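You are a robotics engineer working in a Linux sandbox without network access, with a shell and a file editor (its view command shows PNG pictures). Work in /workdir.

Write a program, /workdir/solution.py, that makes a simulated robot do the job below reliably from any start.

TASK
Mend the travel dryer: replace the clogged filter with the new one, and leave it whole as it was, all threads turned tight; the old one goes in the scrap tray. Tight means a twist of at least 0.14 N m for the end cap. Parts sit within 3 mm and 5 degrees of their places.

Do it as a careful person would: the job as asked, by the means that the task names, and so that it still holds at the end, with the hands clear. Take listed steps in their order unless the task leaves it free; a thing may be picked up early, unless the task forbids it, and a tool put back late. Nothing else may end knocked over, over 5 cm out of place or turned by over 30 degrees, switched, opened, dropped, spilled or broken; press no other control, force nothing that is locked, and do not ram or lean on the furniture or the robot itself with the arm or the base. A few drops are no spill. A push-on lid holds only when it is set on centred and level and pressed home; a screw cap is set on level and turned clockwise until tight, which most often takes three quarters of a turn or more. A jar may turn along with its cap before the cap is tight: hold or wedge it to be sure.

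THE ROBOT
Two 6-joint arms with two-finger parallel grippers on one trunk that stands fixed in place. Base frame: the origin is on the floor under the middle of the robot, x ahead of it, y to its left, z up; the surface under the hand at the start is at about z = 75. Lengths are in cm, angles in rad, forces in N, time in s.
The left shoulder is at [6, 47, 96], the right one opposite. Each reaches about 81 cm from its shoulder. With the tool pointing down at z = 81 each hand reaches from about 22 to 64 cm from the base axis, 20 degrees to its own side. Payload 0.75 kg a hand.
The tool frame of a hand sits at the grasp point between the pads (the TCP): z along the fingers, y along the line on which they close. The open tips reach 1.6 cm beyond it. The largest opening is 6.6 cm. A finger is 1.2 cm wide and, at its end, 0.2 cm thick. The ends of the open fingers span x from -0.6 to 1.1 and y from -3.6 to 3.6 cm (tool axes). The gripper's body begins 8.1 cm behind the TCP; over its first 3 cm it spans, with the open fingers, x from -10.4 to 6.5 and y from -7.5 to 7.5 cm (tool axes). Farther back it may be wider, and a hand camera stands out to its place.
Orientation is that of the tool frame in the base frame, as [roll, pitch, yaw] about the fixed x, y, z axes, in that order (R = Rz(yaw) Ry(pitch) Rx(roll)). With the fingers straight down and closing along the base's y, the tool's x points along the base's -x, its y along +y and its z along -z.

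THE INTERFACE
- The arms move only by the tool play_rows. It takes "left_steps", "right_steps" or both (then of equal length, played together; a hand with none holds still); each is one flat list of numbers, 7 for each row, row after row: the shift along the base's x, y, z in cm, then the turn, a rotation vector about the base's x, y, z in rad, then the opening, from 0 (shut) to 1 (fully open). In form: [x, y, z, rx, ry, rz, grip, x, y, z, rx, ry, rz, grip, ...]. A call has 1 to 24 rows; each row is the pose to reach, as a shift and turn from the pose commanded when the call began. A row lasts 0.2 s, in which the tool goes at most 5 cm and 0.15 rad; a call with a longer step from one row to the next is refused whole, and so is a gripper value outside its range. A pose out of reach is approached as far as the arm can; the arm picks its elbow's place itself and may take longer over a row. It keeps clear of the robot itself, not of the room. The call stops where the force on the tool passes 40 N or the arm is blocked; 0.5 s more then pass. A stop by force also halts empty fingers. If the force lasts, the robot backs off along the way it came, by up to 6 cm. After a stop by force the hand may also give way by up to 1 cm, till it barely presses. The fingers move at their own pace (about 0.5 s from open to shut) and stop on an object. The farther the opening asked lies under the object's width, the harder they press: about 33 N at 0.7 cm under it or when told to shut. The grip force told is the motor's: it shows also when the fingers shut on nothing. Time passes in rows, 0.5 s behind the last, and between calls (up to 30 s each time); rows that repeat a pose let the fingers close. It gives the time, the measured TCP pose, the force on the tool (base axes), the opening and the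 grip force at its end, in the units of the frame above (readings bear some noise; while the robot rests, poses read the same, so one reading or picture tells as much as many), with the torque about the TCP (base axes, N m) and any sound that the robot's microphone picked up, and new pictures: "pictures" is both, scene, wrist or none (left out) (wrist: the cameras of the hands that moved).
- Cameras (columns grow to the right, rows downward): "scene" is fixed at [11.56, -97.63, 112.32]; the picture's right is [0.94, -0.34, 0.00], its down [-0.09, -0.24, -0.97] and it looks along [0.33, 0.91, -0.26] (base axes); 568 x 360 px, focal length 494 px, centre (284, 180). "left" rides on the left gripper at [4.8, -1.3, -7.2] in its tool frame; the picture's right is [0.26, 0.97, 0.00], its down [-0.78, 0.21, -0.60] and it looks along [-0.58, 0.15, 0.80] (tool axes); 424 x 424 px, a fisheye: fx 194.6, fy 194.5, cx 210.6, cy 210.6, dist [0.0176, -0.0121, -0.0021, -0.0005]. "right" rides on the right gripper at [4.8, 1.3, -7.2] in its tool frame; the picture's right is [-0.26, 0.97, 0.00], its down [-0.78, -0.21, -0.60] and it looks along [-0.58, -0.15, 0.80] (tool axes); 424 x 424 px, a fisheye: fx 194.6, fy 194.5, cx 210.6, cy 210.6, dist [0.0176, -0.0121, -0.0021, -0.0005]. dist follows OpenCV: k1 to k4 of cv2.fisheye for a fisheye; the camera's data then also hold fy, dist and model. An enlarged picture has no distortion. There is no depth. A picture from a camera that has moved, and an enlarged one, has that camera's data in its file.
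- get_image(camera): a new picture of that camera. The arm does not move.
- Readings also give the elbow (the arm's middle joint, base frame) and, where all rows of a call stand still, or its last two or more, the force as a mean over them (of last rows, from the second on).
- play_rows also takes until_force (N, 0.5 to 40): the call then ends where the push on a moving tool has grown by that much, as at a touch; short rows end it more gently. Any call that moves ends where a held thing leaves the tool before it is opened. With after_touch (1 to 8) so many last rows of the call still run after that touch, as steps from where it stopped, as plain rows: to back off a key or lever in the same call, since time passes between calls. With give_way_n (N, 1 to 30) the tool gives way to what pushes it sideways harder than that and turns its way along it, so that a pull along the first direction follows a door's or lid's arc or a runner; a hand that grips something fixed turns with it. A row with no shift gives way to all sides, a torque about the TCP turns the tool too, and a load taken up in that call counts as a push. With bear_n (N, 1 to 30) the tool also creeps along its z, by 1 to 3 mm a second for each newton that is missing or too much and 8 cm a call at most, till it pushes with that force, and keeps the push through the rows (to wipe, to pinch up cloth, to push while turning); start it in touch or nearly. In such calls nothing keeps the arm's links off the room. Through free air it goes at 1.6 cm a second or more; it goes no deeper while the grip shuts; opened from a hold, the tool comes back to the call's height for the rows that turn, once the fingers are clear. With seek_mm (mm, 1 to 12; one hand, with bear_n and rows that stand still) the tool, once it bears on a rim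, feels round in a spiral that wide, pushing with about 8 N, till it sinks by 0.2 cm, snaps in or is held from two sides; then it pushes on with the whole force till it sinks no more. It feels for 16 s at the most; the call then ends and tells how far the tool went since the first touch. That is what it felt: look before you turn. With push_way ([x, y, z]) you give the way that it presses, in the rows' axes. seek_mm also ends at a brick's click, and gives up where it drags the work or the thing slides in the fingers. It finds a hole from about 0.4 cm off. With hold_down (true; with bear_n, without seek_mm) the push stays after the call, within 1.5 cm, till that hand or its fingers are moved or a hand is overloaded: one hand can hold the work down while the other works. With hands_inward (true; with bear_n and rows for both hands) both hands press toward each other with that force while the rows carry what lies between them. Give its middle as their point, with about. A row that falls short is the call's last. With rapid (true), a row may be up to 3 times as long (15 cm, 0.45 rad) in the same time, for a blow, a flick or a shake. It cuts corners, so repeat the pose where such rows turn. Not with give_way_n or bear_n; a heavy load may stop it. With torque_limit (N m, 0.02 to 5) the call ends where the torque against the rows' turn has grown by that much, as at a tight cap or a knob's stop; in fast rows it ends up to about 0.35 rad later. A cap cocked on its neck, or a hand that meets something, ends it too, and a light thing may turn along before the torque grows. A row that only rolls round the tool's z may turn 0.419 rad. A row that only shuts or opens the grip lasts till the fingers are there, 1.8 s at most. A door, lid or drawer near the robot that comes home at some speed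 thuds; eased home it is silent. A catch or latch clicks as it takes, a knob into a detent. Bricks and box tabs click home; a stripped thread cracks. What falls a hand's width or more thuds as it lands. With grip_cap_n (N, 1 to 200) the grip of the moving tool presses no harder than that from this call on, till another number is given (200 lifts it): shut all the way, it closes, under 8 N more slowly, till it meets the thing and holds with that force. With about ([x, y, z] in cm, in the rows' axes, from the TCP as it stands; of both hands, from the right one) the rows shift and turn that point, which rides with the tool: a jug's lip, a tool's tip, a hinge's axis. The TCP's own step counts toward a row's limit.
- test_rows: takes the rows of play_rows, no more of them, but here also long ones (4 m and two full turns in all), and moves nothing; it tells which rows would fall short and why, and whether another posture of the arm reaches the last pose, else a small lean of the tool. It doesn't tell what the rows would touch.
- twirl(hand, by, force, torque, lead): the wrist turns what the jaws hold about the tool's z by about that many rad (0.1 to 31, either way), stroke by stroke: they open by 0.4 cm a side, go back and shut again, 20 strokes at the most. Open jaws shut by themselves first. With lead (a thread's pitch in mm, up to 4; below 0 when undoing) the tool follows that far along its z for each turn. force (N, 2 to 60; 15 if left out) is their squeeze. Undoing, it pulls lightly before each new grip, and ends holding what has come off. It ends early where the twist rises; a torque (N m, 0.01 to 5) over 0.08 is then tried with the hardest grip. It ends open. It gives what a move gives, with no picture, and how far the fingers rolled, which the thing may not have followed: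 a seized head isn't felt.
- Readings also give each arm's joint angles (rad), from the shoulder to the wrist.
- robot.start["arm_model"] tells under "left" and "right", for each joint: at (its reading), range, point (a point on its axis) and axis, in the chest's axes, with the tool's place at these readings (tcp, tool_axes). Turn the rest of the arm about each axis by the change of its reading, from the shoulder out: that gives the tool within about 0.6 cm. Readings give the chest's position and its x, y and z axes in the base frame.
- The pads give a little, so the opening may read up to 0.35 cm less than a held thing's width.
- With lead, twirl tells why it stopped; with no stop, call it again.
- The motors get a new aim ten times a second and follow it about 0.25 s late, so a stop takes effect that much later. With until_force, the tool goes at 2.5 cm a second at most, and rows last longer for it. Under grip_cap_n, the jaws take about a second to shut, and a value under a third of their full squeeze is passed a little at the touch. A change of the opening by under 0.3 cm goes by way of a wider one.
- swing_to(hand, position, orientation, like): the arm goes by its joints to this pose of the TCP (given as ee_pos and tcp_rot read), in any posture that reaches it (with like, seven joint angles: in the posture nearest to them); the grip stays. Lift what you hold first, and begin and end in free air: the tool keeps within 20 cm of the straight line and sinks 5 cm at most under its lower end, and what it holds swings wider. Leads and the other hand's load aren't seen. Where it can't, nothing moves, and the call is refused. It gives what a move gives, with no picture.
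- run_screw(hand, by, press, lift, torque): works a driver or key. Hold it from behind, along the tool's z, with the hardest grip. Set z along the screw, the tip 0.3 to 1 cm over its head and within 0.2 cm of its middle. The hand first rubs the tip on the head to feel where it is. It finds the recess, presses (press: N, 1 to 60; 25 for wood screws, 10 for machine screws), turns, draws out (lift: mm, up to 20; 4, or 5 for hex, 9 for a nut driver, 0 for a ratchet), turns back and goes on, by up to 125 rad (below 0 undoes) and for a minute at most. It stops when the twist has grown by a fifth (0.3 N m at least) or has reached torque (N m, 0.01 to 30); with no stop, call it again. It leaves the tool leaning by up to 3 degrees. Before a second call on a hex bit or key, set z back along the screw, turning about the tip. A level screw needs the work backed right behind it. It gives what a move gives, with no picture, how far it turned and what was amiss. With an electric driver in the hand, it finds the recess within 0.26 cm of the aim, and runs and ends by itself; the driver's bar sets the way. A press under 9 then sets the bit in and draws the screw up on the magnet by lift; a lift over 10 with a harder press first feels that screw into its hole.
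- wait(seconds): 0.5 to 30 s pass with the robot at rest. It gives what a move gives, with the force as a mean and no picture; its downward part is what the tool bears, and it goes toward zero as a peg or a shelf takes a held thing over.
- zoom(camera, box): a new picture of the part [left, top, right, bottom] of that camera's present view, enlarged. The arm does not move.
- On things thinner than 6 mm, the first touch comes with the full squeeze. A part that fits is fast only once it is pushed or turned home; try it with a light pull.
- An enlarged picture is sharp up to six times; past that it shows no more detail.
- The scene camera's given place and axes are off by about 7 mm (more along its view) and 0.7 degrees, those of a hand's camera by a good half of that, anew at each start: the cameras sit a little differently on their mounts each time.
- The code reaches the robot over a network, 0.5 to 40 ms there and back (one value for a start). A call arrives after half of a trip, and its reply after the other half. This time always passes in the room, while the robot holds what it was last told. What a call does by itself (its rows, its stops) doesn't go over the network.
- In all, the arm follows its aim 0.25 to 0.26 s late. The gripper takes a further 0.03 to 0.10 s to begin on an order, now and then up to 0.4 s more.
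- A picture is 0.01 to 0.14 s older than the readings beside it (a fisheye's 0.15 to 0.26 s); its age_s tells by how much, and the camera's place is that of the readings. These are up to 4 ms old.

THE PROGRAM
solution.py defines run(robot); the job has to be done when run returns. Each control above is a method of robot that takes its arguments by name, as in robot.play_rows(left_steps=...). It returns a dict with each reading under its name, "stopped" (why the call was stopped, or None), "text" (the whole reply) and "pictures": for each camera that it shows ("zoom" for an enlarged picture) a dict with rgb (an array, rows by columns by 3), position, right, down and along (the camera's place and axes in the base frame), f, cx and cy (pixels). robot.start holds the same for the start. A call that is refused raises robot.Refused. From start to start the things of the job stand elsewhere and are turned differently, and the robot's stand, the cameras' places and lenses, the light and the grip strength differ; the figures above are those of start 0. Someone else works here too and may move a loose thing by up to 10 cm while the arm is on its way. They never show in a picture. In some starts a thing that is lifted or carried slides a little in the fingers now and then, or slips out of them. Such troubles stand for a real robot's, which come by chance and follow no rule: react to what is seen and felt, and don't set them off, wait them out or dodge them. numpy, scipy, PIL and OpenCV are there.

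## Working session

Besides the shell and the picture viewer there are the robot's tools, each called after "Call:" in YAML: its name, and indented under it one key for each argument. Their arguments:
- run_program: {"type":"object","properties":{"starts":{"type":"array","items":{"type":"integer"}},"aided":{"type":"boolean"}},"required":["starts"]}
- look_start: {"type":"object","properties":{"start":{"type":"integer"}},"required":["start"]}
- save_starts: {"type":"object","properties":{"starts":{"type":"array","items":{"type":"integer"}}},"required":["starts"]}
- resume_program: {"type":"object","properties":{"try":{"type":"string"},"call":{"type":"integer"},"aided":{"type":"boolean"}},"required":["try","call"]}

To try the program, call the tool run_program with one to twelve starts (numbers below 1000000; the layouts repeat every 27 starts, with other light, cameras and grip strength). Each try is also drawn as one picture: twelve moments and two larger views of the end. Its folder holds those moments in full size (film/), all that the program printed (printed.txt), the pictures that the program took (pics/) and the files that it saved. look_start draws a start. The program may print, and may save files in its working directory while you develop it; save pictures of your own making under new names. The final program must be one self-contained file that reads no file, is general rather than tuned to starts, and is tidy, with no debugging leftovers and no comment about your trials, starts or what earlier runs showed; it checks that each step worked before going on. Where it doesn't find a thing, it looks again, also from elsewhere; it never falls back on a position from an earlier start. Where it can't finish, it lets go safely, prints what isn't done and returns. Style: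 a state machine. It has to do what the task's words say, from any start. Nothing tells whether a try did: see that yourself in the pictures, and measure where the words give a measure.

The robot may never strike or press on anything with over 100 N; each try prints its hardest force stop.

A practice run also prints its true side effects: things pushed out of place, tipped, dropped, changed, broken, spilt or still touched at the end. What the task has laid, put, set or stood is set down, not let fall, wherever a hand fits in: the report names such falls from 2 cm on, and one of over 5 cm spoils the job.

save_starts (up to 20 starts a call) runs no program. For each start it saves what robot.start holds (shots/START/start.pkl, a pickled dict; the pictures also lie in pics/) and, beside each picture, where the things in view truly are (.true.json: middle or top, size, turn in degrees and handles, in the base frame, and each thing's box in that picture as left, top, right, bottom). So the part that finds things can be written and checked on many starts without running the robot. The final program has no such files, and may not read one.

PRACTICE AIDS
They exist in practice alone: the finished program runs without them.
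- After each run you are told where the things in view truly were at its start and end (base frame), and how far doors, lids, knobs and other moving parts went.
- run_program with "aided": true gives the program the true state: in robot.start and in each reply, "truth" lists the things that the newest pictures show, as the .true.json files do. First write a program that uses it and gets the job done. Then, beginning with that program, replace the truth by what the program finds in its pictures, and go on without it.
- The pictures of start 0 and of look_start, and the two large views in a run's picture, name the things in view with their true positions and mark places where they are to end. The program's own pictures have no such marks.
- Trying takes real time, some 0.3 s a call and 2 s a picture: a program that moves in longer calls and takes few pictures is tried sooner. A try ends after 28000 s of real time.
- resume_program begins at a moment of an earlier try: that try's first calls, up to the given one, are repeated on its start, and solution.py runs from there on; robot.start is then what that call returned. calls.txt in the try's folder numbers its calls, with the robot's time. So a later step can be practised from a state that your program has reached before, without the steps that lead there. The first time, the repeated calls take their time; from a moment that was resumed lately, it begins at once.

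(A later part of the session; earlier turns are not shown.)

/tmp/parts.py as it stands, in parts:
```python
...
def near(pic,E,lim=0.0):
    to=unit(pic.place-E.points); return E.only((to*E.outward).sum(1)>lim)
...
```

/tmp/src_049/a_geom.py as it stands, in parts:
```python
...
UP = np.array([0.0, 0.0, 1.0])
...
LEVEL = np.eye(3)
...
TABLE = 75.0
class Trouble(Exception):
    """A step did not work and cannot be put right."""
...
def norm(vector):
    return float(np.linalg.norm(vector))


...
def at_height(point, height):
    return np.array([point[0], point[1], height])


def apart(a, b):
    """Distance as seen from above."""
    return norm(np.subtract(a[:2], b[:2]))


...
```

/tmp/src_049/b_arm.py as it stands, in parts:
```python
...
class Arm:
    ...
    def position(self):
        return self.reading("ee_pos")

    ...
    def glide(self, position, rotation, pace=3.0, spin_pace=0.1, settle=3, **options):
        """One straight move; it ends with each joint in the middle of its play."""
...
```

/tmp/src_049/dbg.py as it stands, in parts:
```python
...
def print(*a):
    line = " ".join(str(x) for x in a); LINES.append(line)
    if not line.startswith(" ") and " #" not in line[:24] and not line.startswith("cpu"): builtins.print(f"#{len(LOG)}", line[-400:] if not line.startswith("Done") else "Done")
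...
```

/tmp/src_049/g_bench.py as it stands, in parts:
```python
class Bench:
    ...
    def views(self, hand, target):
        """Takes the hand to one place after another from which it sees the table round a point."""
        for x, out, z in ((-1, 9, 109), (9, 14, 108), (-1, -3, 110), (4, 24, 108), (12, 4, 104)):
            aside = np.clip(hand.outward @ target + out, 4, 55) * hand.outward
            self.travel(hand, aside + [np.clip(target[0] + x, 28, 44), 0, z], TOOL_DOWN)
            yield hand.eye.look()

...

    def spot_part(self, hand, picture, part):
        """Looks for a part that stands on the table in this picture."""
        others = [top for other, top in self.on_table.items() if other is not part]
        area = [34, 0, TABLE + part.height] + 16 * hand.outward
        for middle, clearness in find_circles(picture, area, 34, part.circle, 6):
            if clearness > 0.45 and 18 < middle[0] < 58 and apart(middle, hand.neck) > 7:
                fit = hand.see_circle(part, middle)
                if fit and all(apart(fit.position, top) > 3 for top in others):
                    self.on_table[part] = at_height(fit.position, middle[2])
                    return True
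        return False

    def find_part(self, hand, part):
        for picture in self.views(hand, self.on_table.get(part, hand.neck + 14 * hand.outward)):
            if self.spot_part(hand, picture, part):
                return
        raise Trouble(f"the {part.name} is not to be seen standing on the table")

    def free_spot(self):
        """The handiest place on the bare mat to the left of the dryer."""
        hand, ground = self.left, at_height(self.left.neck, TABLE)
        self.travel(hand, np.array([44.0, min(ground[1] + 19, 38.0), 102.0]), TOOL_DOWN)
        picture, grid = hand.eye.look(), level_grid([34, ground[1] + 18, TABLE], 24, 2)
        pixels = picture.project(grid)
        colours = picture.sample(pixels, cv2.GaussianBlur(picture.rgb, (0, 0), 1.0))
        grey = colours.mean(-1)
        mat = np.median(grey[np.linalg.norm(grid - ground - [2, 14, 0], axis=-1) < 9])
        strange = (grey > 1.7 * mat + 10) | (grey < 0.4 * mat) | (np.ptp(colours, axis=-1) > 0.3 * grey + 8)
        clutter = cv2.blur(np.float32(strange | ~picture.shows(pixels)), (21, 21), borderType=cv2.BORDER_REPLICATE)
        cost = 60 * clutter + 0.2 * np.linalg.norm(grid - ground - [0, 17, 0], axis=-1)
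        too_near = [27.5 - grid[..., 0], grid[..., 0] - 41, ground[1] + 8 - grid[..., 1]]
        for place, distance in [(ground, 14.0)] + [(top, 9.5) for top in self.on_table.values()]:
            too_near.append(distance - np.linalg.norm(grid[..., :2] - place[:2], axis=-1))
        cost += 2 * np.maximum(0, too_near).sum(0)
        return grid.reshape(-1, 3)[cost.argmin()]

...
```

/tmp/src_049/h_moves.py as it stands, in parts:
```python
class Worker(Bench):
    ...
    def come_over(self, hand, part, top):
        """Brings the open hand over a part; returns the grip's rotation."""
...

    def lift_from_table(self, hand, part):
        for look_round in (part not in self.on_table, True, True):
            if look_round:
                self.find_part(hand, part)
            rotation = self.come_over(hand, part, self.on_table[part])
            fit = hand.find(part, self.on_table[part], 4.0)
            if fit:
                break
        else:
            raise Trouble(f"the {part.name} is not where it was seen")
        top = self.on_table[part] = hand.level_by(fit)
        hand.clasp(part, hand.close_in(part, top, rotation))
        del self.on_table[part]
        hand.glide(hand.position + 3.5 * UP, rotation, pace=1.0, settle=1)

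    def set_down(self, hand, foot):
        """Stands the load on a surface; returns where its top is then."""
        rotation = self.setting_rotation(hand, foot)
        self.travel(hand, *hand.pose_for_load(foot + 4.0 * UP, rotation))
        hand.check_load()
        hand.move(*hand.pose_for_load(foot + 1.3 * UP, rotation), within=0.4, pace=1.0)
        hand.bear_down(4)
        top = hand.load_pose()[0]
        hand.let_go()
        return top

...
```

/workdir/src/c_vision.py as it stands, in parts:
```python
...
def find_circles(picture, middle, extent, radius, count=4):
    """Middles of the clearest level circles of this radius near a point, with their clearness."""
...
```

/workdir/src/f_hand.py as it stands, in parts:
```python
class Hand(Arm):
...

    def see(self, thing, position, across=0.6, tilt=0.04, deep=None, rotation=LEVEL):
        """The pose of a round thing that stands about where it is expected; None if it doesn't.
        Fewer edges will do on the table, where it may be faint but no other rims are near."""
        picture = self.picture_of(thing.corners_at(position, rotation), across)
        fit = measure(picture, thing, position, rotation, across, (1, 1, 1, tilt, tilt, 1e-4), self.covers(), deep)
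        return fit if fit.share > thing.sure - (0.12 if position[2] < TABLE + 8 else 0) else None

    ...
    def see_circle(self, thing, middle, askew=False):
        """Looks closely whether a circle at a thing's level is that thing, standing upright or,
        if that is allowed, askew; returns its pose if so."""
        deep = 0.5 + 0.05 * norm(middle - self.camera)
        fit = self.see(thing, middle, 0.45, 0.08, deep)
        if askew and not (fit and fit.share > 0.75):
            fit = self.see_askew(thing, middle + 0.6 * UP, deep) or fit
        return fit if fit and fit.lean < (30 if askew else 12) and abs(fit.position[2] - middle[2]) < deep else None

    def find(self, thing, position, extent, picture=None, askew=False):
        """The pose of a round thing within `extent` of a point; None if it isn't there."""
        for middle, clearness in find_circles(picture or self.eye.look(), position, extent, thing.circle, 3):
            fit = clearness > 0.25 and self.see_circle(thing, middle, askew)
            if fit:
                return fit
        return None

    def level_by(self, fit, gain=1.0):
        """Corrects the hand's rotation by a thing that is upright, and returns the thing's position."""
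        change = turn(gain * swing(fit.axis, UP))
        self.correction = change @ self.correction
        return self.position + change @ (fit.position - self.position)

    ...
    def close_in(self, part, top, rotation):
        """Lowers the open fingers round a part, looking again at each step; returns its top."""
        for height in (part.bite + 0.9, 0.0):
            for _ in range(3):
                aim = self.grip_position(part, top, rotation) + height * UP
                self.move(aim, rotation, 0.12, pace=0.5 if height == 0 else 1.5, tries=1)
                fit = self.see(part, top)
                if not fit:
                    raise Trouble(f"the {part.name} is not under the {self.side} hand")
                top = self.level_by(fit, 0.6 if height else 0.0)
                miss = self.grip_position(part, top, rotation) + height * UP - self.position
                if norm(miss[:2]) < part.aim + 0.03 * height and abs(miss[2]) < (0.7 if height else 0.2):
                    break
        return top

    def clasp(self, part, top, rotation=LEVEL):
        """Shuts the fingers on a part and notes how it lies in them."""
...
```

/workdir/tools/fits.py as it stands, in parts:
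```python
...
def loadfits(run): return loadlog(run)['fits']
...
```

```bash
cd /workdir; sed -n '/inspect #/,/remove_old/p' runs/050_start880016/debug.txt | sed -n '12,60p' | grep -n "#9[0-9]\|#10[0-9]" | cut -c1-150; grep -n "#9[0-9] " runs/050_start880016/debug.txt | cut -c1-150; python tools/digest.py 050 | cut -c1-220
```

```text
42:  #91 see mesh cage: [30.71 10.56 93.39] d=[-0.12 -0.11  0.3 ] tilt=[-1.8 -1.1] share=0.82 
43:remove_cage #91 t=176
44:hold #91 t=176
45:    travel #91 l False [30. 10. 99.] [31. 11. 99.] short -0.3 gap 3.8 at [31. 11. 91.  3.]
46:  #93 see mesh cage: [28.1   9.74 93.37] d=[-0.11 -0.07  0.28] tilt=[ 1.  -0.5] share=0.42 
47:  #94 see mesh cage: [30.66 10.64 93.43] d=[0.12 0.16 0.34] tilt=[-1.8 -1.3] share=0.82 
49:  #96 see mesh cage: [30.69 10.49 93.57] d=[ 0.2  -0.02  0.16] tilt=[-0.1  0.1] share=0.76 
65:  #91 see mesh cage: [30.71 10.56 93.39] d=[-0.12 -0.11  0.3 ] tilt=[-1.8 -1.1] share=0.82 
66:remove_cage #91 t=176
67:hold #91 t=176
68:    travel #91 l False [30. 10. 99.] [31. 11. 99.] short -0.3 gap 3.8 at [31. 11. 91.  3.]
69:  #93 see mesh cage: [28.1   9.74 93.37] d=[-0.11 -0.07  0.28] tilt=[ 1.  -0.5] share=0.42 
70:  #94 see mesh cage: [30.66 10.64 93.43] d=[0.12 0.16 0.34] tilt=[-1.8 -1.3] share=0.82 
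72:  #96 see mesh cage: [30.69 10.49 93.57] d=[ 0.2  -0.02  0.16] tilt=[-0.1  0.1] share=0.76 
73:  #98 see mesh cage: [30.68 10.54 93.45] d=[-0.01  0.04 -0.13] tilt=[ 0.8 -0.6] share=0.68 
050_start19005 twist [0.07, 0.26, 0.28, 0.27, 0.36, 0.3, 0.37, 0.34, 0.38, 0.37, 0.39, 0.35, 0.33, 0.33, -0.03, 0.39, 0.36, 0.31, 0.49] offs 15 takes 6 holds 2 Fmax 13 loadfail 0 cpu 96 calls 317 []
      dryed=[0.49, 0.75] filtn=[0.03, 0.05] cape=[0.82, 0.82] cagem=[0.68, 0.76] trays=[0.86, 0.88] neckf=[0.75, 0.77] filtc=[0.83, 0.85] necke=[0.8, 0.89] neckd=[0.96, 1.0]
050_start385991 twist [0.11, 0.42, 0.81] offs 11 takes 5 holds 2 Fmax 16 loadfail 0 cpu 99 calls 285 []
      dryed=[0.65, 0.69] filtn=[0.63, 0.7] cape=[0.82, 0.82] cagem=[0.75, 0.75] necke=[0.18, 0.43] neckf=[0.3, 0.39] rimr=[0.57, 0.85] trays=[0.9, 0.9] filtc=[0.83, 0.84] neckd=[0.98, 0.98]
050_start394959 twist [-0.08, 0.35, 0.36, 0.35, 0.35, 0.42, 0.37, 0.38, 0.41, 0.39, 0.35, 0.34, 0.76] offs 10 takes 5 holds 2 Fmax 17 loadfail 0 cpu 87 calls 294 []
      dryed=[0.3, 0.7] filtn=[0.65, 0.75] cape=[0.84, 0.85] cagem=[0.75, 0.77] trays=[0.93, 0.94] neckf=[0.8, 0.83] filtc=[0.66, 0.75] necke=[0.77, 0.92] neckd=[0.73, 0.76]
050_start415132 twist [0.01, 0.36, 0.36, 0.38, 0.39, 0.37, 0.54] offs 13 takes 5 holds 2 Fmax 18 loadfail 0 cpu 126 calls 296 []
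      dryed=[0.63, 0.64] filtn=[0.65, 0.68] cape=[0.82, 0.82] cagem=[0.67, 0.75] necke=[0.15, 0.42] neckf=[0.31, 0.32] rimr=[0.72, 0.96] trays=[0.87, 0.92] filtc=[0.67, 0.73] neckd=[0.94, 0.96]
050_start54082 twist [-0.04, 0.34, 0.31, 0.35, 0.34, 0.33, 0.4, 0.65] offs 10 takes 5 holds 2 Fmax 14 loadfail 0 cpu 96 calls 287 []
      dryed=[0.69, 0.73] filtn=[0.72, 0.73] cape=[0.82, 0.82] cagem=[0.74, 0.79] necke=[0.4, 0.89] neckf=[0.3, 0.55] rimr=[0.74, 0.99] trays=[0.92, 0.93] filtc=[0.8, 0.86] neckd=[0.69, 0.74]
050_start614393 twist [-0.08, 0.45] offs 13 takes 5 holds 2 Fmax 12 loadfail 0 cpu 101 calls 284 []
      dryed=[0.67, 0.68] filtn=[0.7, 0.71] cape=[0.82, 0.82] cagem=[0.74, 0.81] trays=[0.64, 0.7] neckf=[0.71, 0.78] filtc=[0.8, 0.91] necke=[0.93, 0.93] neckd=[1.0, 1.0]
050_start677239 twist [0.0, 0.33, 0.48] offs 10 takes 5 holds 2 Fmax 16 loadfail 0 cpu 78 calls 263 []
      dryed=[0.65, 0.69] filtn=[0.76, 0.77] cape=[0.81, 0.81] cagem=[0.78, 0.84] trays=[0.8, 0.85] neckf=[0.76, 0.82] filtc=[0.92, 0.94] necke=[0.8, 0.96] neckd=[1.0, 1.0]
050_start749601 twist [-0.02, 0.32, 0.32, 0.31, 0.33, 0.39, 0.36, 0.37, 0.34, 0.33, 0.38, 0.34, 0.37, 0.32, -0.06, 0.16, 0.31, 0.31, 0.33, 0.55] offs 13 takes 6 holds 2 Fmax 11 loadfail 0 cpu 84 calls 311 []
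      dryed=[0.64, 0.68] filtn=[0.68, 0.78] cape=[0.81, 0.82] cagem=[0.74, 0.79] trays=[0.84, 0.85] neckf=[0.83, 0.84] filtc=[0.9, 0.91] necke=[0.79, 0.89] neckd=[1.0, 1.0]
050_start777523 twist [0.01, 0.31, 0.31, 0.33, 0.32, 0.35, 0.35, 0.35, 0.36, 0.34, 0.31, 0.35, 0.36, 0.48] offs 10 takes 5 holds 2 Fmax 12 loadfail 0 cpu 92 calls 280 []
      dryed=[0.65, 0.76] filtn=[0.69, 0.69] cape=[0.82, 0.83] cagem=[0.76, 0.79] trays=[0.68, 0.73] neckf=[0.79, 0.81] filtc=[0.92, 0.93] necke=[0.79, 0.9] neckd=[1.0, 1.0]
050_start880016 twist [] offs 5 takes 3 holds 3 Fmax 17 loadfail 0 cpu 150 calls 332 []
      dryed=[0.57, 0.62] filtn=[0.05, 0.06] cape=[0.83, 0.83] cagem=[0.04, 0.08] trays=[0.83, 0.87] neckf=[0.79, 0.81] filtc=[0.87, 0.9] necke=[0.15, 0.17] neckd=[1.0, 1.0]
050_start936308 twist [-0.05, 0.4, 0.35, 0.38, 0.4, 0.39, 0.4, 0.62] offs 11 takes 5 holds 2 Fmax 14 loadfail 0 cpu 91 calls 281 []
      dryed=[0.65, 0.76] filtn=[0.63, 0.66] cape=[0.86, 0.86] cagem=[0.76, 0.77] trays=[0.87, 0.94] neckf=[0.76, 0.76] filtc=[0.83, 0.86] necke=[0.78, 0.94] neckd=[0.97, 1.0]
050_start980970 twist [-0.04, 0.36, 0.47] offs 10 takes 5 holds 2 Fmax 13 loadfail 0 cpu 104 calls 278 []
      dryed=[0.62, 0.72] filtn=[0.63, 0.64] cape=[0.84, 0.84] cagem=[0.73, 0.76] necke=[0.21, 0.84] neckf=[0.26, 0.45] rimr=[0.47, 0.82] trays=[0.76, 0.93] filtc=[0.87, 0.88] neckd=[0.98, 1.0]
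```

```bash
cd /workdir; python - <<'EOF'
def rep(s,a,b):
    assert s.count(a)==1,a
    return s.replace(a,b)
p='src/f_hand.py'; s=open(p).read()
s=rep(s,'''    def see(self, thing, position, across=0.6, tilt=0.04, deep=None, rotation=LEVEL):
        """The pose of a round thing that stands about where it is expected; None if it doesn't.
        Fewer edges will do on the table, where it may be faint but no other rims are near."""
''','''    def see(self, thing, position, across=0.6, tilt=0.04, deep=None, rotation=LEVEL, lenience=0.0):
        """The pose of a round thing that stands about where it is expected; None if it doesn't."""
''')
s=rep(s,'''thing.sure - (0.12 if position[2] < TABLE + 8 else 0) else None''','''thing.sure - lenience else None''')
s=rep(s,'''        if that is allowed, askew; returns its pose if so."""
        deep = 0.5 + 0.05 * norm(middle - self.camera)
        fit = self.see(thing, middle, 0.45, 0.08, deep)
''','''        if that is allowed, askew; returns its pose if so. From afar some of its rims merge."""
        distance = norm(middle - self.camera)
        deep = 0.5 + 0.05 * distance
        fit = self.see(thing, middle, 0.45, 0.08, deep, lenience=0.12 if distance > 22 else 0.0)
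''')
s=rep(s,'''                fit = self.see(part, top)
''','''                fit = self.see(part, top, lenience=0.15)
''')
open(p,'w').write(s)
p='src/g_bench.py'; s=open(p).read()
a=s.index('    def spot_part'); b=s.index('    def find_part')
s=s[:a]+'''    def spot_part(self, hand, picture, part):
        """Looks for a part that stands on the table in this picture, away from the other parts if it can."""
        others = [top for other, top in self.on_table.items() if other is not part]
        area, best = [34, 0, TABLE + part.height] + 16 * hand.outward, 0.0
        for middle, clearness in find_circles(picture, area, 34, part.circle, 6):
            alone = min([apart(middle, top) for top in others], default=9.0)
            if best < part.sure and clearness > 0.4 and 18 < middle[0] < 58 and apart(middle, hand.neck) > 7:
                fit = alone > 2.5 and hand.see_circle(part, middle)
                merit = fit.share - 0.1 * max(0.0, 5.0 - alone) if fit else 0.0
                if merit > best:
                    best, self.on_table[part] = merit, at_height(fit.position, middle[2])
        return best > 0

'''+s[b:]
open(p,'w').write(s)
p='src/h_moves.py'; s=open(p).read()
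a=s.index('    def lift_from_table'); b=s.index('    def set_down')
s=s[:a]+'''    def lift_from_table(self, hand, part):
        """Comes over a part, anew if it stands elsewhere than was thought, and picks it up."""
        seen = part in self.on_table
        for _ in range(5):
            if not seen:
                self.find_part(hand, part)
            expected = self.on_table[part]
            rotation = self.come_over(hand, part, expected)
            seen = hand.find(part, expected, 4.0)
            if seen:
                self.on_table[part] = hand.level_by(seen)
                if apart(self.on_table[part], expected) < 1.2:
                    hand.clasp(part, hand.close_in(part, self.on_table[part], rotation))
                    del self.on_table[part]
                    hand.glide(hand.position + 3.5 * UP, rotation, pace=1.0, settle=1)
                    return
        raise Trouble(f"the {part.name} is not where it was seen")

'''+s[b:]
open(p,'w').write(s)
EOF
tools/b.sh; awk 'length > 120 {print FILENAME": "FNR}' src/[a-z]_*.py
python - <<'EOF'
exec(open('/workdir/tools/fits.py').read().split("if __name__")[0])
import os
d=[norm(f['args'][0]-f['place']) for run in [os.path.basename(d) for d in glob.glob('/workdir/runs/050_*')] for f in loadfits(run) if f['args'][3][3]==0.08 and f['args'][2]==0.45]
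print(np.histogram(d,np.arange(8,50,2)))
EOF
```

```text
(array([ 0,  0, 57, 81,  7,  0,  0,  0,  0,  0,  0,  0,  0,  0,  0, 12,  5,  1,  0,  0]), array([ 8, 10, 12, 14, 16, 18, 20, 22, 24, 26, 28, 30, 32, 34, 36, 38, 40, 42, 44, 46, 48]))
```

```bash
cd /workdir; python - <<'EOF'
p='src/g_bench.py'; s=open(p).read()
a=s.index('    def spot_part'); b=s.index('    def free_spot')
s=s[:a]+'''    def sightings(self, hand, part):
        """Where a part seems to stand on the table, view after view, and how surely: less so beside another part."""
        others = [top for other, top in self.on_table.items() if other is not part]
        area = [34, 0, TABLE + part.height] + 16 * hand.outward
        for picture in self.views(hand, self.on_table.get(part, hand.neck + 14 * hand.outward)):
            for middle, clearness in find_circles(picture, area, 34, part.circle, 6):
                alone = min([apart(middle, top) for top in others] + [5.0])
                if clearness > 0.4 and 18 < middle[0] < 58 and apart(middle, hand.neck) > 7 and alone > 2.5:
                    fit = hand.see_circle(part, middle)
                    if fit:
                        yield at_height(fit.position, middle[2]), fit.share - 0.1 * (5.0 - alone)

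    def find_part(self, hand, part):
        best = 0.0
        for top, share in self.sightings(hand, part):
            if share > best:
                self.on_table[part], best = top, share
            if best > part.sure:
                break
        if not best:
            raise Trouble(f"the {part.name} is not to be seen standing on the table")

'''+s[b:]
open(p,'w').write(s)
EOF
grep -n "spot_part" src/*.py tools/*.py; tools/b.sh; awk 'length > 120 {print FILENAME": "FNR}' src/[a-z]_*.py
```

```text
(no output)
```

Call:
run_program:
  starts: [880016,5,32]

```text
start 880016: the program ran to its end; ended at 509 s after 288 calls; force stops 0; side effects: none; picture: runs/051_start880016/film.png
truly, at the start (base frame, cm): cordless travel dryer middle [32.9, 7.0, 83.4], turned -39.0 degrees; new filter middle [30.6, 21.7, 76.5], turned -97.0 degrees; end cap middle [29.9, 9.5, 92.5], turned -39.0 degrees; scrap tray top [30.5, -14.8, 75.4], turned -75.0 degrees; scrap tray middle [30.5, -14.8, 76.4], turned -75.0 degrees; old toothbrush middle [56.0, 6.5, 75.8], turned -10.0 degrees; brush-cleaning rake middle [55.1, 13.0, 75.7], turned 10.0 degrees
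truly, at the end (base frame, cm): cordless travel dryer middle [32.5, 7.9, 83.4], turned -38.0 degrees; end cap middle [29.4, 10.3, 92.5], turned 115.0 degrees; clogged filter middle [30.6, -14.4, 76.9], turned -10.0 degrees; scrap tray top [30.5, -14.7, 75.4], turned -75.0 degrees; scrap tray middle [30.5, -14.7, 76.4], turned -75.0 degrees; sponge middle [55.0, 30.0, 76.6]; brush-cleaning rake middle [55.1, 13.0, 75.7], turned 10.0 degrees
truly, parts that move: top left table drawer slides from 0 (shut) to 344 (open) mm: 0 at the start, 0 to 0 on the way, 0 at the end; centre table drawer slides from 0 (shut) to 344 (open) mm: 0 at the start, 0 to 0 on the way, 0 at the end; spray bottle trigger turns from 0 (shut) to 20 (open) degrees: -0 at the start, -0 to -0 on the way, -0 at the end; hair dryer switch slides from 0 (shut) to 24 (open) mm: -0 at the start, -0 to -0 on the way, -0 at the end
#288 Done

start 5: the program ran to its end; ended at 516 s after 299 calls; force stops 0; side effects: none; picture: runs/051_start5/film.png
truly, at the start (base frame, cm): cordless travel dryer middle [32.9, 7.0, 83.4], turned -39.0 degrees; new filter middle [30.6, 21.7, 76.5], turned -97.0 degrees; end cap middle [29.9, 9.5, 92.5], turned -39.0 degrees; scrap tray top [30.5, -14.8, 75.4], turned -75.0 degrees; scrap tray middle [30.5, -14.8, 76.4], turned -75.0 degrees; old toothbrush middle [56.0, 6.5, 75.8], turned -10.0 degrees; brush-cleaning rake middle [55.1, 13.0, 75.7], turned 10.0 degrees
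truly, at the end (base frame, cm): cordless travel dryer middle [32.2, 7.5, 83.4], turned -38.0 degrees; end cap middle [29.2, 10.0, 92.5], turned 120.0 degrees; clogged filter middle [30.5, -14.4, 76.9], turned -14.0 degrees; scrap tray top [30.5, -14.8, 75.4], turned -75.0 degrees; scrap tray middle [30.5, -14.8, 76.4], turned -75.0 degrees; sponge middle [55.0, 30.0, 76.6]; brush-cleaning rake middle [55.1, 13.0, 75.7], turned 10.0 degrees
truly, parts that move: top left table drawer slides from 0 (shut) to 344 (open) mm: 0 at the start, 0 to 0 on the way, 0 at the end; centre table drawer slides from 0 (shut) to 344 (open) mm: 0 at the start, 0 to 0 on the way, 0 at the end; spray bottle trigger turns from 0 (shut) to 20 (open) degrees: -0 at the start, -0 to -0 on the way, -0 at the end; hair dryer switch slides from 0 (shut) to 24 (open) mm: -0 at the start, -0 to -0 on the way, -0 at the end
#299 Done

start 32: the program ran to its end; ended at 886 s after 483 calls; force stops 0; side effects: none; picture: runs/051_start32/film.png
truly, at the start (base frame, cm): cordless travel dryer middle [32.9, 7.0, 83.4], turned -39.0 degrees; new filter middle [30.6, 21.7, 76.5], turned -97.0 degrees; end cap middle [29.9, 9.5, 92.5], turned -39.0 degrees; scrap tray top [30.5, -14.8, 75.4], turned -75.0 degrees; scrap tray middle [30.5, -14.8, 76.4], turned -75.0 degrees; old toothbrush middle [56.0, 6.5, 75.8], turned -10.0 degrees; sponge middle [55.0, 30.0, 76.6]; brush-cleaning rake middle [55.1, 13.0, 75.7], turned 10.0 degrees
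truly, at the end (base frame, cm): cordless travel dryer middle [33.3, 8.3, 83.4], turned -49.0 degrees; end cap middle [30.7, 11.2, 92.5], turned -149.0 degrees; clogged filter middle [30.5, -14.3, 76.9], turned -16.0 degrees; scrap tray top [30.5, -14.8, 75.4], turned -75.0 degrees; scrap tray middle [30.5, -14.8, 76.4], turned -75.0 degrees; sponge middle [55.0, 30.0, 76.6]; brush-cleaning rake middle [55.1, 13.0, 75.7], turned 10.0 degrees
truly, parts that move: centre table drawer slides from 0 (shut) to 344 (open) mm: 0 at the start, 0 to 0 on the way, 0 at the end; top left table drawer slides from 0 (shut) to 344 (open) mm: 0 at the start, 0 to 0 on the way, 0 at the end; spray bottle trigger turns from 0 (shut) to 20 (open) degrees: -0 at the start, -0 to -0 on the way, -0 at the end; hair dryer switch slides from 0 (shut) to 24 (open) mm: -0 at the start, -0 to -0 on the way, -0 at the end
#382 Trouble: the end cap is not under the left hand
#483 Done
```

```bash
cd /workdir; grep -v "travel\|see dryer:\|load True" runs/051_start32/debug.txt | sed -n '/put_cap_back/,$p' | cut -c1-175 | head -170
```

```text
put_cap_back #205 t=354
  #210 see end cap: [35.15 33.11 78.19] d=[ 0.3   0.06 -0.16] tilt=[5.  1.6] share=0.90 
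    lean left [-4.9 -1.4 -0.2] [35.74 33.3  78.2 ]
  #212 see end cap: [35.51 33.19 78.26] d=[-0.23 -0.11  0.05] tilt=[0.4 0.6] share=0.90 
  #214 see end cap: [35.47 33.17 78.25] d=[-0.05 -0.03 -0.  ] tilt=[0.3 0.5] share=0.90 
    #215 t=370 l {'grip_cap_n': 32} p=[35.54 33.2  77.65] F=[-0.6, 0.6, -0.1] T=[-0.05, -0.02, -0.02] w=5.83 gf=22.2 j6=0.525 
put_on_dryer #216 t=371
hold #216 t=371
  #219 see end cap: [31.03 10.64 99.69] d=[0.1  0.03 0.02] tilt=[ 0.  -0.1] share=0.88 
  #219 see dryer's neck: [30.85 10.28 91.68] d=[-0.12 -0.11  0.  ] tilt=[0. 0.] share=1.00 
  #221 see end cap: [31.01 10.15 97.98] d=[-0. -0. -0.] tilt=[-0.1 -0.1] share=0.82 
  #221 see dryer's neck: [30.9  10.32 91.68] d=[0.06 0.04 0.  ] tilt=[0. 0.] share=1.00 
    off [ 0.12 -0.16  2.89] [-0.1 -0.1] F [-2.   1.9 -2.1]
  #223 see end cap: [30.97 10.27 98.  ] d=[0. 0. 0.] tilt=[-0.  -0.3] share=0.83 
  #223 see dryer's neck: [30.91 10.32 91.69] d=[ 0.01 -0.    0.  ] tilt=[0. 0.] share=1.00 
    off [ 0.05 -0.03  2.92] [-0.  -0.3] F [ 3.7 -4.7 -0.7]
  #225 see end cap: [30.9  10.33 95.72] d=[-0.  0. -0.] tilt=[-0.   0.3] share=0.83 
  #225 see dryer's neck: [30.99 10.4  91.69] d=[0.07 0.07 0.  ] tilt=[0. 0.] share=1.00 
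    off [-0.08 -0.09  0.64] [-0.   0.3] F [ 2.7 -4.6  0.8]
  #227 see end cap: [30.87 10.5  95.58] d=[-0. -0.  0.] tilt=[ 0.1 -0.1] share=0.84 
  #227 see dryer's neck: [31.   10.32 91.69] d=[ 0.02 -0.08  0.  ] tilt=[0. 0.] share=1.00 
    off [-0.14  0.19  0.5 ] [ 0.1 -0.1] F [-1.9  1.  -0.5]
  #229 see end cap: [30.95 10.36 95.39] d=[0. 0. 0.] tilt=[-0. -0.] share=0.82 
  #229 see dryer's neck: [30.98 10.39 91.68] d=[-0.03  0.07  0.  ] tilt=[0. 0.] share=1.00 
    off [-0.02 -0.03  0.31] [-0. -0.] F [-0.6  1.7 -1.1]
  #231 see end cap: [31.14 10.38 94.56] d=[ 0.07  0.01 -0.01] tilt=[2.  0.6] share=0.84 
  #231 see dryer's neck: [30.97 10.33 91.69] d=[-0.01 -0.06  0.  ] tilt=[0. 0.] share=1.00 
    off [ 0.06  0.01 -0.52] [2.  0.6] F [ 2.1 -3.4  5.7]
    #232 t=394 l {'bear_n': 5, 'push_way': [0, 0, -1]} p=[31.1  10.32 93.95] F=[2.1, -3.0, 6.5] T=[0.17, 0.18, -0.01] w=5.75 gf=21.8 j6=1.052 
tighten_cap #232 t=394
hold #232 t=394
    #233 t=400 l {'torque_limit': 0.14} p=[31.05 10.32 93.85] F=[-1.1, 2.5, 1.9] T=[-0.02, -0.07, 0.0] w=5.75 gf=21.5 j6=-0.257 
    #234 t=405 l {'torque_limit': 0.14} p=[30.97 10.3  93.83] F=[-0.7, 1.5, 3.3] T=[-0.09, -0.08, 0.03] w=5.74 gf=21.1 j6=-1.566 
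    #235 t=411 l {'torque_limit': 0.14} p=[30.99 10.3  93.79] F=[-4.0, 5.1, 0.0] T=[-0.29, 0.15, 0.02] w=5.72 gf=20.5 j6=-2.864 
take_cap #237 t=415
  #240 see end cap: [30.86 10.44 94.3 ] d=[-0.04  0.11 -0.1 ] tilt=[1.8 1. ] share=0.90 
  #242 see end cap: [30.91 10.56 94.34] d=[-0.01  0.09  0.03] tilt=[0.9 0.6] share=0.90 
  #244 see end cap: [30.91 10.58 94.36] d=[-0.    0.01  0.01] tilt=[0.9 0.5] share=0.90 
    #245 t=427 l {'grip_cap_n': 32} p=[30.92 10.58 93.66] F=[-2.4, 4.9, 0.3] T=[0.06, -0.08, 0.01] w=5.81 gf=22.0 j6=2.854 
    #246 t=432 l {'torque_limit': 0.14} p=[30.8  10.6  93.72] F=[-4.3, 6.3, -0.1] T=[-0.26, -0.2, 0.07] w=5.81 gf=21.9 j6=1.41 
    #247 t=436 l {'torque_limit': 0.14} p=[30.93 10.44 93.55] F=[-5.9, 6.5, -0.5] T=[-0.01, -0.26, 0.1] w=5.81 gf=22.0 j6=-0.017 
    #248 t=440 l {'torque_limit': 0.14} p=[30.91 10.4  93.52] F=[-0.6, -1.2, 2.4] T=[0.02, -0.2, 0.09] w=5.81 gf=21.5 j6=-1.435 
    #249 t=444 l {'torque_limit': 0.14} p=[30.85 10.62 93.44] F=[-3.7, 2.1, 2.0] T=[0.03, -0.2, 0.12] w=5.81 gf=21.8 j6=-2.868 
take_cap #251 t=448
  #254 see end cap: [30.78 10.67 93.99] d=[-0.09  0.05 -0.14] tilt=[1.  0.7] share=0.82 
  #256 see end cap: [30.78 10.74 94.03] d=[-0.03  0.05  0.04] tilt=[0.6 0.2] share=0.82 
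  #258 see end cap: [30.83 10.7  94.  ] d=[ 0.05 -0.04 -0.03] tilt=[0.5 0.3] share=0.81 
    #259 t=460 l {'grip_cap_n': 32} p=[30.79 10.66 93.31] F=[0.0, 0.4, -0.3] T=[0.1, 0.02, 0.02] w=5.72 gf=22.5 j6=2.852 
    #260 t=467 l {'torque_limit': 0.14} p=[30.91 10.54 93.29] F=[-3.0, 4.0, 0.9] T=[-0.37, -0.36, 0.06] w=5.72 gf=21.8 j6=1.412 
    #261 t=473 l {'torque_limit': 0.14} p=[30.71 10.67 93.19] F=[1.9, -5.4, 3.0] T=[0.23, 0.05, 0.3] w=5.72 gf=21.9 j6=-0.007 
    #262 t=474 l {'torque_limit': 0.14} p=[31.22 11.07 93.2 ] F=[1.0, -1.2, 1.2] T=[0.11, 0.21, -0.36] w=5.71 gf=22.3 j6=-0.168 stopped in row 3 (left hand): the torque grew b
    twist [0.03 0.27 0.01] -0.166
    twist [0.05 0.35 0.3 ] -0.168
    twist [-0.13 -0.04  0.35] -0.183
    twist [-0.11 -0.14  0.36] -0.197
    twist [-0.08 -0.17  0.7 ] -0.204
  #271 see end cap: [31.5  10.7  94.07] d=[ 0.53  0.36 -0.02] tilt=[7.5 1.4] share=0.23 
unscrew_cap #271 t=484
hold #271 t=484
  #274 see end cap: [31.4  11.11 93.81] d=[ 0.02  0.03 -0.28] tilt=[0.5 0.2] share=0.90 
    lean left [-5.4  1.5 -0. ] [31.46 11.13 93.81]
take_cap #274 t=488
  #277 see end cap: [31.13 11.23 93.85] d=[-0.32  0.1   0.04] tilt=[0.1 0.2] share=0.90 
  #279 see end cap: [31.1  11.21 93.84] d=[-0.04 -0.02 -0.01] tilt=[-0.  -0.1] share=0.90 
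  #281 see end cap: [31.09 11.23 93.86] d=[-0.01  0.03  0.02] tilt=[0.  0.1] share=0.88 
  #283 see end cap: [31.11 11.24 93.87] d=[0.03 0.01 0.01] tilt=[-0.1  0.1] share=0.88 
    #284 t=502 l {'grip_cap_n': 32} p=[31.14 11.16 93.14] F=[0.6, 0.0, -0.5] T=[0.0, 0.04, -0.08] w=5.72 gf=22.0 j6=-2.84 
    #291 t=516 l {'bear_n': 1, 'push_way': [0, 0, 1], 'torque_limit': 0.45} p=[31.14 11.09 93.53] F=[-1.9, 3.0, -5.2] T=[0.05, 0.06, -0.16] w=5.71 gf=21.9 j6=-2.128 
    #292 t=519 l {'bear_n': 1, 'push_way': [0, 0, 1], 'torque_limit': 0.45} p=[31.19 11.21 93.53] F=[-1.7, 3.8, -4.1] T=[0.31, 0.09, -0.11] w=5.71 gf=21.2 j6=-1.419 
    #293 t=521 l {'bear_n': 1, 'push_way': [0, 0, 1], 'torque_limit': 0.45} p=[31.3  11.17 93.44] F=[-2.3, 6.1, -4.5] T=[-0.01, 0.22, -0.11] w=5.71 gf=21.4 j6=-0.696 
    #294 t=523 l {'bear_n': 1, 'push_way': [0, 0, 1], 'torque_limit': 0.45} p=[31.31 11.1  93.39] F=[-1.6, 5.1, -3.4] T=[-0.12, 0.34, -0.07] w=5.71 gf=21.8 j6=0.023 
    #295 t=526 l {'bear_n': 1, 'push_way': [0, 0, 1], 'torque_limit': 0.45} p=[31.16 11.1  93.5 ] F=[-2.8, 5.9, -6.8] T=[-0.12, 0.03, -0.15] w=5.71 gf=22.2 j6=0.733 
    #296 t=528 l {'bear_n': 1, 'push_way': [0, 0, 1], 'torque_limit': 0.45} p=[31.18 11.07 93.52] F=[-2.2, 5.5, -5.4] T=[0.09, 0.17, -0.08] w=5.71 gf=21.9 j6=1.45 
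    #297 t=530 l {'bear_n': 1, 'push_way': [0, 0, 1], 'torque_limit': 0.45} p=[31.17 11.07 93.52] F=[-1.2, 4.5, -3.2] T=[0.11, 0.37, -0.13] w=5.71 gf=21.7 j6=2.164 
    #298 t=533 l {'bear_n': 1, 'push_way': [0, 0, 1], 'torque_limit': 0.45} p=[31.12 11.05 93.56] F=[-3.6, 7.4, -7.5] T=[-0.1, 0.19, -0.06] w=5.71 gf=21.9 j6=2.875 
take_cap #306 t=550
  #309 see end cap: [31.2  11.31 94.15] d=[-0.01  0.28 -0.65] tilt=[-0.9 -0.3] share=0.90 
  #311 see end cap: [31.21 11.35 94.2 ] d=[0.04 0.05 0.05] tilt=[-0.3 -0.2] share=0.90 
  #313 see end cap: [31.22 11.33 94.21] d=[ 0.02 -0.02  0.01] tilt=[-0.1  0.1] share=0.90 
    #314 t=562 l {'grip_cap_n': 32} p=[31.18 11.37 93.56] F=[-0.8, -0.6, -0.8] T=[-0.02, -0.18, 0.02] w=5.78 gf=21.5 j6=-2.826 
    #321 t=576 l {'bear_n': 1, 'push_way': [0, 0, 1], 'torque_limit': 0.45} p=[31.16 11.31 93.75] F=[-4.1, 2.9, -6.5] T=[-0.31, -0.01, -0.15] w=5.78 gf=21.9 j6=-2.119 
    #322 t=579 l {'bear_n': 1, 'push_way': [0, 0, 1], 'torque_limit': 0.45} p=[31.26 11.37 93.79] F=[-3.6, 2.7, -5.3] T=[-0.24, -0.01, -0.13] w=5.78 gf=22.2 j6=-1.398 
    #323 t=581 l {'bear_n': 1, 'push_way': [0, 0, 1], 'torque_limit': 0.45} p=[31.3  11.39 93.81] F=[-3.8, 4.1, -4.4] T=[-0.02, 0.16, -0.15] w=5.77 gf=22.1 j6=-0.688 
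    #324 t=583 l {'bear_n': 1, 'push_way': [0, 0, 1], 'torque_limit': 0.45} p=[31.28 11.48 93.93] F=[-4.8, 6.7, -6.9] T=[-0.13, 0.07, -0.17] w=5.77 gf=21.5 j6=0.019 
    #325 t=586 l {'bear_n': 1, 'push_way': [0, 0, 1], 'torque_limit': 0.45} p=[31.44 11.39 93.93] F=[-2.7, 4.7, -7.2] T=[-0.29, 0.12, -0.15] w=5.77 gf=21.7 j6=0.74 
    #326 t=588 l {'bear_n': 1, 'push_way': [0, 0, 1], 'torque_limit': 0.45} p=[31.38 11.45 93.99] F=[-3.0, 4.3, -5.7] T=[-0.2, 0.01, -0.12] w=5.77 gf=21.9 j6=1.454 
    #327 t=590 l {'bear_n': 1, 'push_way': [0, 0, 1], 'torque_limit': 0.45} p=[31.33 11.45 93.98] F=[2.2, -1.1, -2.2] T=[0.24, 0.35, -0.1] w=5.76 gf=21.9 j6=2.171 
    #328 t=593 l {'bear_n': 1, 'push_way': [0, 0, 1], 'torque_limit': 0.45} p=[31.25 11.44 94.06] F=[-2.4, 5.2, -6.9] T=[0.06, 0.25, -0.11] w=5.75 gf=21.6 j6=2.882 
take_cap #336 t=609
  #339 see end cap: [31.19 11.39 94.44] d=[-0.04  0.16 -0.82] tilt=[-0.2  0.1] share=0.90 
  #341 see end cap: [31.2  11.42 94.48] d=[0.01 0.03 0.04] tilt=[-0. -0.] share=0.90 
  #343 see end cap: [31.22 11.4  94.45] d=[ 0.02 -0.02 -0.03] tilt=[-0. -0.] share=0.90 
  #345 see end cap: [31.29 11.38 94.46] d=[ 0.08 -0.02  0.01] tilt=[0.  0.2] share=0.90 
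    #346 t=623 l {'grip_cap_n': 32} p=[31.34 11.28 93.97] F=[-0.1, 0.0, 0.8] T=[0.01, -0.28, 0.07] w=5.78 gf=21.9 j6=-2.84 
    #353 t=638 l {'bear_n': 1, 'push_way': [0, 0, 1], 'torque_limit': 0.45} p=[31.43 11.24 94.1 ] F=[0.5, -1.8, -5.4] T=[-0.48, -0.01, -0.13] w=5.78 gf=21.9 j6=-2.126 
    #354 t=640 l {'bear_n': 1, 'push_way': [0, 0, 1], 'torque_limit': 0.45} p=[31.46 11.38 94.23] F=[-0.5, -1.6, -2.4] T=[-0.06, 0.1, -0.07] w=5.78 gf=21.9 j6=-1.408 
    #355 t=642 l {'bear_n': 1, 'push_way': [0, 0, 1], 'torque_limit': 0.45} p=[31.58 11.53 94.82] F=[-1.1, 1.7, -2.6] T=[-0.02, 0.06, -0.08] w=5.78 gf=21.9 j6=-0.686 
lift_off #359 t=651 left mesh cage
  #361 see end cap: [31.43 11.09 99.1 ] d=[-0.01 -0.03 -0.04] tilt=[-1.7 -0.4] share=0.90 
park #362 t=655
  #366 see end cap: [31.55 28.14 82.98] d=[ 0.02 -0.02 -0.  ] tilt=[0.1 1.1] share=0.91 
    #368 t=666 l {'bear_n': 4, 'push_way': [0, 0, -1]} p=[31.51 28.13 77.88] F=[-1.5, 1.5, 6.4] T=[-0.03, 0.19, -0.05] w=5.75 gf=21.5 j6=0.166 
inspect #370 t=670
topmost #370 t=670
  #375 see mesh cage: [31.51 11.08 93.44] d=[ 0.05  0.03 -0.15] tilt=[1.6 0.9] share=0.86 
put_cap_back #375 t=676
  #380 see end cap: [31.39 27.97 78.17] d=[ 0.28  0.03 -0.16] tilt=[4.1 1.5] share=0.90 
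    lean left [-5.  -0.4 -0.1] [31.85 28.14 78.19]
  #382 see end cap: [31.99 28.44 78.43] d=[0.14 0.3  0.24] tilt=[-0.2  0. ] share=0.04 
Trouble: the end cap is not under the left hand
recover #382 t=686
release #385 t=694
    #389 t=702 r swing_to p=[ 30.18 -31.98 106.47] F=[6.3, 2.8, 3.1] T=[0.03, 0.04, 0.08] w=6.64 gf=0.0 j6=0.515 
take_stock #391 t=706
find_dryer #391 t=706
inspect #394 t=708
topmost #394 t=708
  #397 see mesh cage: [31.55 11.09 93.45] d=[ 0.08  0.03 -0.13] tilt=[2.  1.1] share=0.90 
put_cap_back #397 t=717
  #402 see end cap: [33.39 30.78 77.55] d=[ 0.16  0.57 -0.64] tilt=[2.3 0.5] share=0.02 
  #403 see end cap: [28.53 27.65 78.23] d=[0.3  0.11 0.04] tilt=[-0.   0.1] share=0.01 
find_part #403 t=724 left end cap
  #406 see end cap: [37.27 25.04 77.62] d=[ 0.59 -0.22 -0.78] tilt=[4.9 1.2] share=0.91 
  #409 see end cap: [39.83 25.63 77.97] d=[ 0.5   0.16 -0.43] tilt=[4.2 1.5] share=0.84 
    lean left [-5.1 -0.5 -0.1] [40.3  25.79 78.21]
  #412 see end cap: [40.03 25.93 78.15] d=[ 0.15  0.14 -0.05] tilt=[0.4 0.2] share=0.83 
    lean left [-4.9 -0.9 -0.1] [40.07 25.95 78.15]
  #414 see end cap: [40.02 25.91 78.17] d=[-0.05 -0.03  0.02] tilt=[0.2 0.2] share=0.81 
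  #416 see end cap: [39.99 25.88 78.2 ] d=[-0.03 -0.04  0.03] tilt=[0.2 0.3] share=0.81 
    #417 t=745 l {'grip_cap_n': 32} p=[39.94 25.96 77.73] F=[-2.9, 1.5, 1.0] T=[-0.02, -0.1, 0.05] w=5.73 gf=22.5 j6=0.714 
put_on_dryer #418 t=747
hold #418 t=747
    #419 t=750 r swing_to p=[42.02 -4.15 94.65] F=[-12.2, -7.1, -0.2] T=[-0.15, -0.04, -0.07] w=6.64 gf=0.2 j6=-2.131 
    lean right [-1.1 -5.1 -0. ] [31.61 10.94 93.02]
    #427 t=767 r {'grip_cap_n': 200} p=[39.09  2.54 88.6 ] F=[-4.2, -4.6, 0.5] T=[0.02, 0.1, 0.0] w=3.14 gf=22.1 j6=-2.217 
  #430 see end cap: [31.68 11.4  99.69] d=[ 0.13  0.02 -0.22] tilt=[ 2.9 -0.7] share=0.91 
  #430 see dryer's neck: [31.39 11.19 91.68] d=[-0.16  0.1   0.  ] tilt=[0. 0.] share=1.00 
  #432 see end cap: [31.54 10.98 98.01] d=[-0. -0.  0.] tilt=[0.2 0.4] share=0.90 
  #432 see dryer's neck: [31.52 11.18 91.69] d=[ 0.13 -0.01  0.  ] tilt=[0. 0.] share=1.00 
    off [ 0.01 -0.22  2.93] [0.2 0.4] F [ 3.7 -5.8  1.1]
  #434 see end cap: [31.6  11.27 98.2 ] d=[ 0.  0. -0.] tilt=[-0.3 -0.3] share=0.91 
  #434 see dryer's neck: [31.52 11.18 91.69] d=[-0.    0.01  0.  ] tilt=[0. 0.] share=1.00 
    off [0.1  0.11 3.12] [-0.3 -0.3] F [ 0.7  0.1 -1.4]
  #436 see end cap: [31.51 11.2  95.67] d=[ 0. -0. -0.] tilt=[-0.1  0.2] share=0.91 
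  #436 see dryer's neck: [31.59 11.25 91.68] d=[0.07 0.07 0.  ] tilt=[0. 0.] share=1.00 
    off [-0.07 -0.06  0.59] [-0.1  0.2] F [ 0.  -1.6 -0.7]
  #438 see end cap: [31.53 11.21 94.82] d=[-0.01  0.    0.  ] tilt=[-0.6  0.4] share=0.90 
  #438 see dryer's neck: [31.65 11.24 91.69] d=[ 0.06 -0.01  0.  ] tilt=[0. 0.] share=1.00 
    off [-0.08 -0.05 -0.26] [-0.6  0.4] F [-0.8 -0.1  5.4]
    #439 t=786 l {'bear_n': 5, 'push_way': [0, 0, -1]} p=[31.54 11.24 94.32] F=[-0.5, 0.1, 6.6] T=[0.01, 0.18, 0.07] w=5.71 gf=21.4 j6=1.063 
tighten_cap #439 t=786
hold #439 t=786
    #440 t=792 l {'torque_limit': 0.14} p=[31.57 11.28 94.09] F=[2.6, -4.0, 8.3] T=[0.15, 0.16, 0.03] w=5.73 gf=21.7 j6=-0.283 
    #441 t=797 l {'torque_limit': 0.14} p=[31.56 11.24 94.07] F=[-3.8, 6.5, -0.5] T=[-0.35, -0.38, 0.01] w=5.73 gf=20.8 j6=-1.583 
    #442 t=802 l {'torque_limit': 0.14} p=[31.29 11.28 94.09] F=[-3.9, 5.0, 2.0] T=[-0.26, 0.3, 0.15] w=5.73 gf=21.2 j6=-2.887 
take_cap #444 t=806
  #447 see end cap: [31.23 11.38 94.34] d=[ 0.06 -0.   -0.  ] tilt=[2.1 0.7] share=0.91 
  #449 see end cap: [31.27 11.52 94.35] d=[-0.03  0.12  0.  ] tilt=[1.  0.2] share=0.90 
  #451 see end cap: [31.32 11.55 94.35] d=[0.05 0.03 0.  ] tilt=[1.  0.3] share=0.90 
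    #452 t=818 l {'grip_cap_n': 32} p=[31.32 11.52 93.59] F=[-1.4, 2.8, -0.5] T=[-0.05, -0.09, 0.01] w=5.78 gf=21.6 j6=2.841 
    #453 t=824 l {'torque_limit': 0.14} p=[31.16 11.53 93.69] F=[-4.6, 7.5, -1.0] T=[-0.31, -0.18, 0.08] w=5.78 gf=22.1 j6=1.401 
    #454 t=828 l {'torque_limit': 0.14} p=[31.32 11.39 93.49] F=[-1.3, -0.2, 0.3] T=[0.17, 0.07, 0.03] w=5.78 gf=22.0 j6=-0.024 
    #455 t=833 l {'torque_limit': 0.14} p=[31.33 11.38 93.45] F=[-1.1, -0.1, 0.8] T=[-0.02, -0.23, 0.12] w=5.78 gf=21.8 j6=-1.438 
    #456 t=837 l {'torque_limit': 0.14} p=[31.29 11.48 93.4 ] F=[-1.2, -1.3, 0.7] T=[-0.04, -0.19, 0.0] w=5.78 gf=22.0 j6=-2.862 
take_cap #458 t=840
  #461 see end cap: [31.23 11.58 94.04] d=[-0.06  0.09 -0.12] tilt=[1.1 0.7] share=0.82 
  #463 see end cap: [31.22 11.66 94.03] d=[-0.05  0.06 -0.  ] tilt=[0.5 0.4] share=0.82 
  #465 see end cap: [31.19 11.68 94.03] d=[-0.03  0.01 -0.  ] tilt=[0.5 0.5] share=0.82 
    #466 t=853 l {'grip_cap_n': 32} p=[31.2  11.54 93.2 ] F=[-0.8, 0.4, 0.3] T=[0.08, -0.05, 0.05] w=5.76 gf=21.8 j6=2.868 
    #467 t=858 l {'torque_limit': 0.14} p=[31.08 11.68 93.26] F=[-3.6, 3.5, -0.1] T=[0.1, -0.06, 0.07] w=5.74 gf=21.5 j6=1.417 
```

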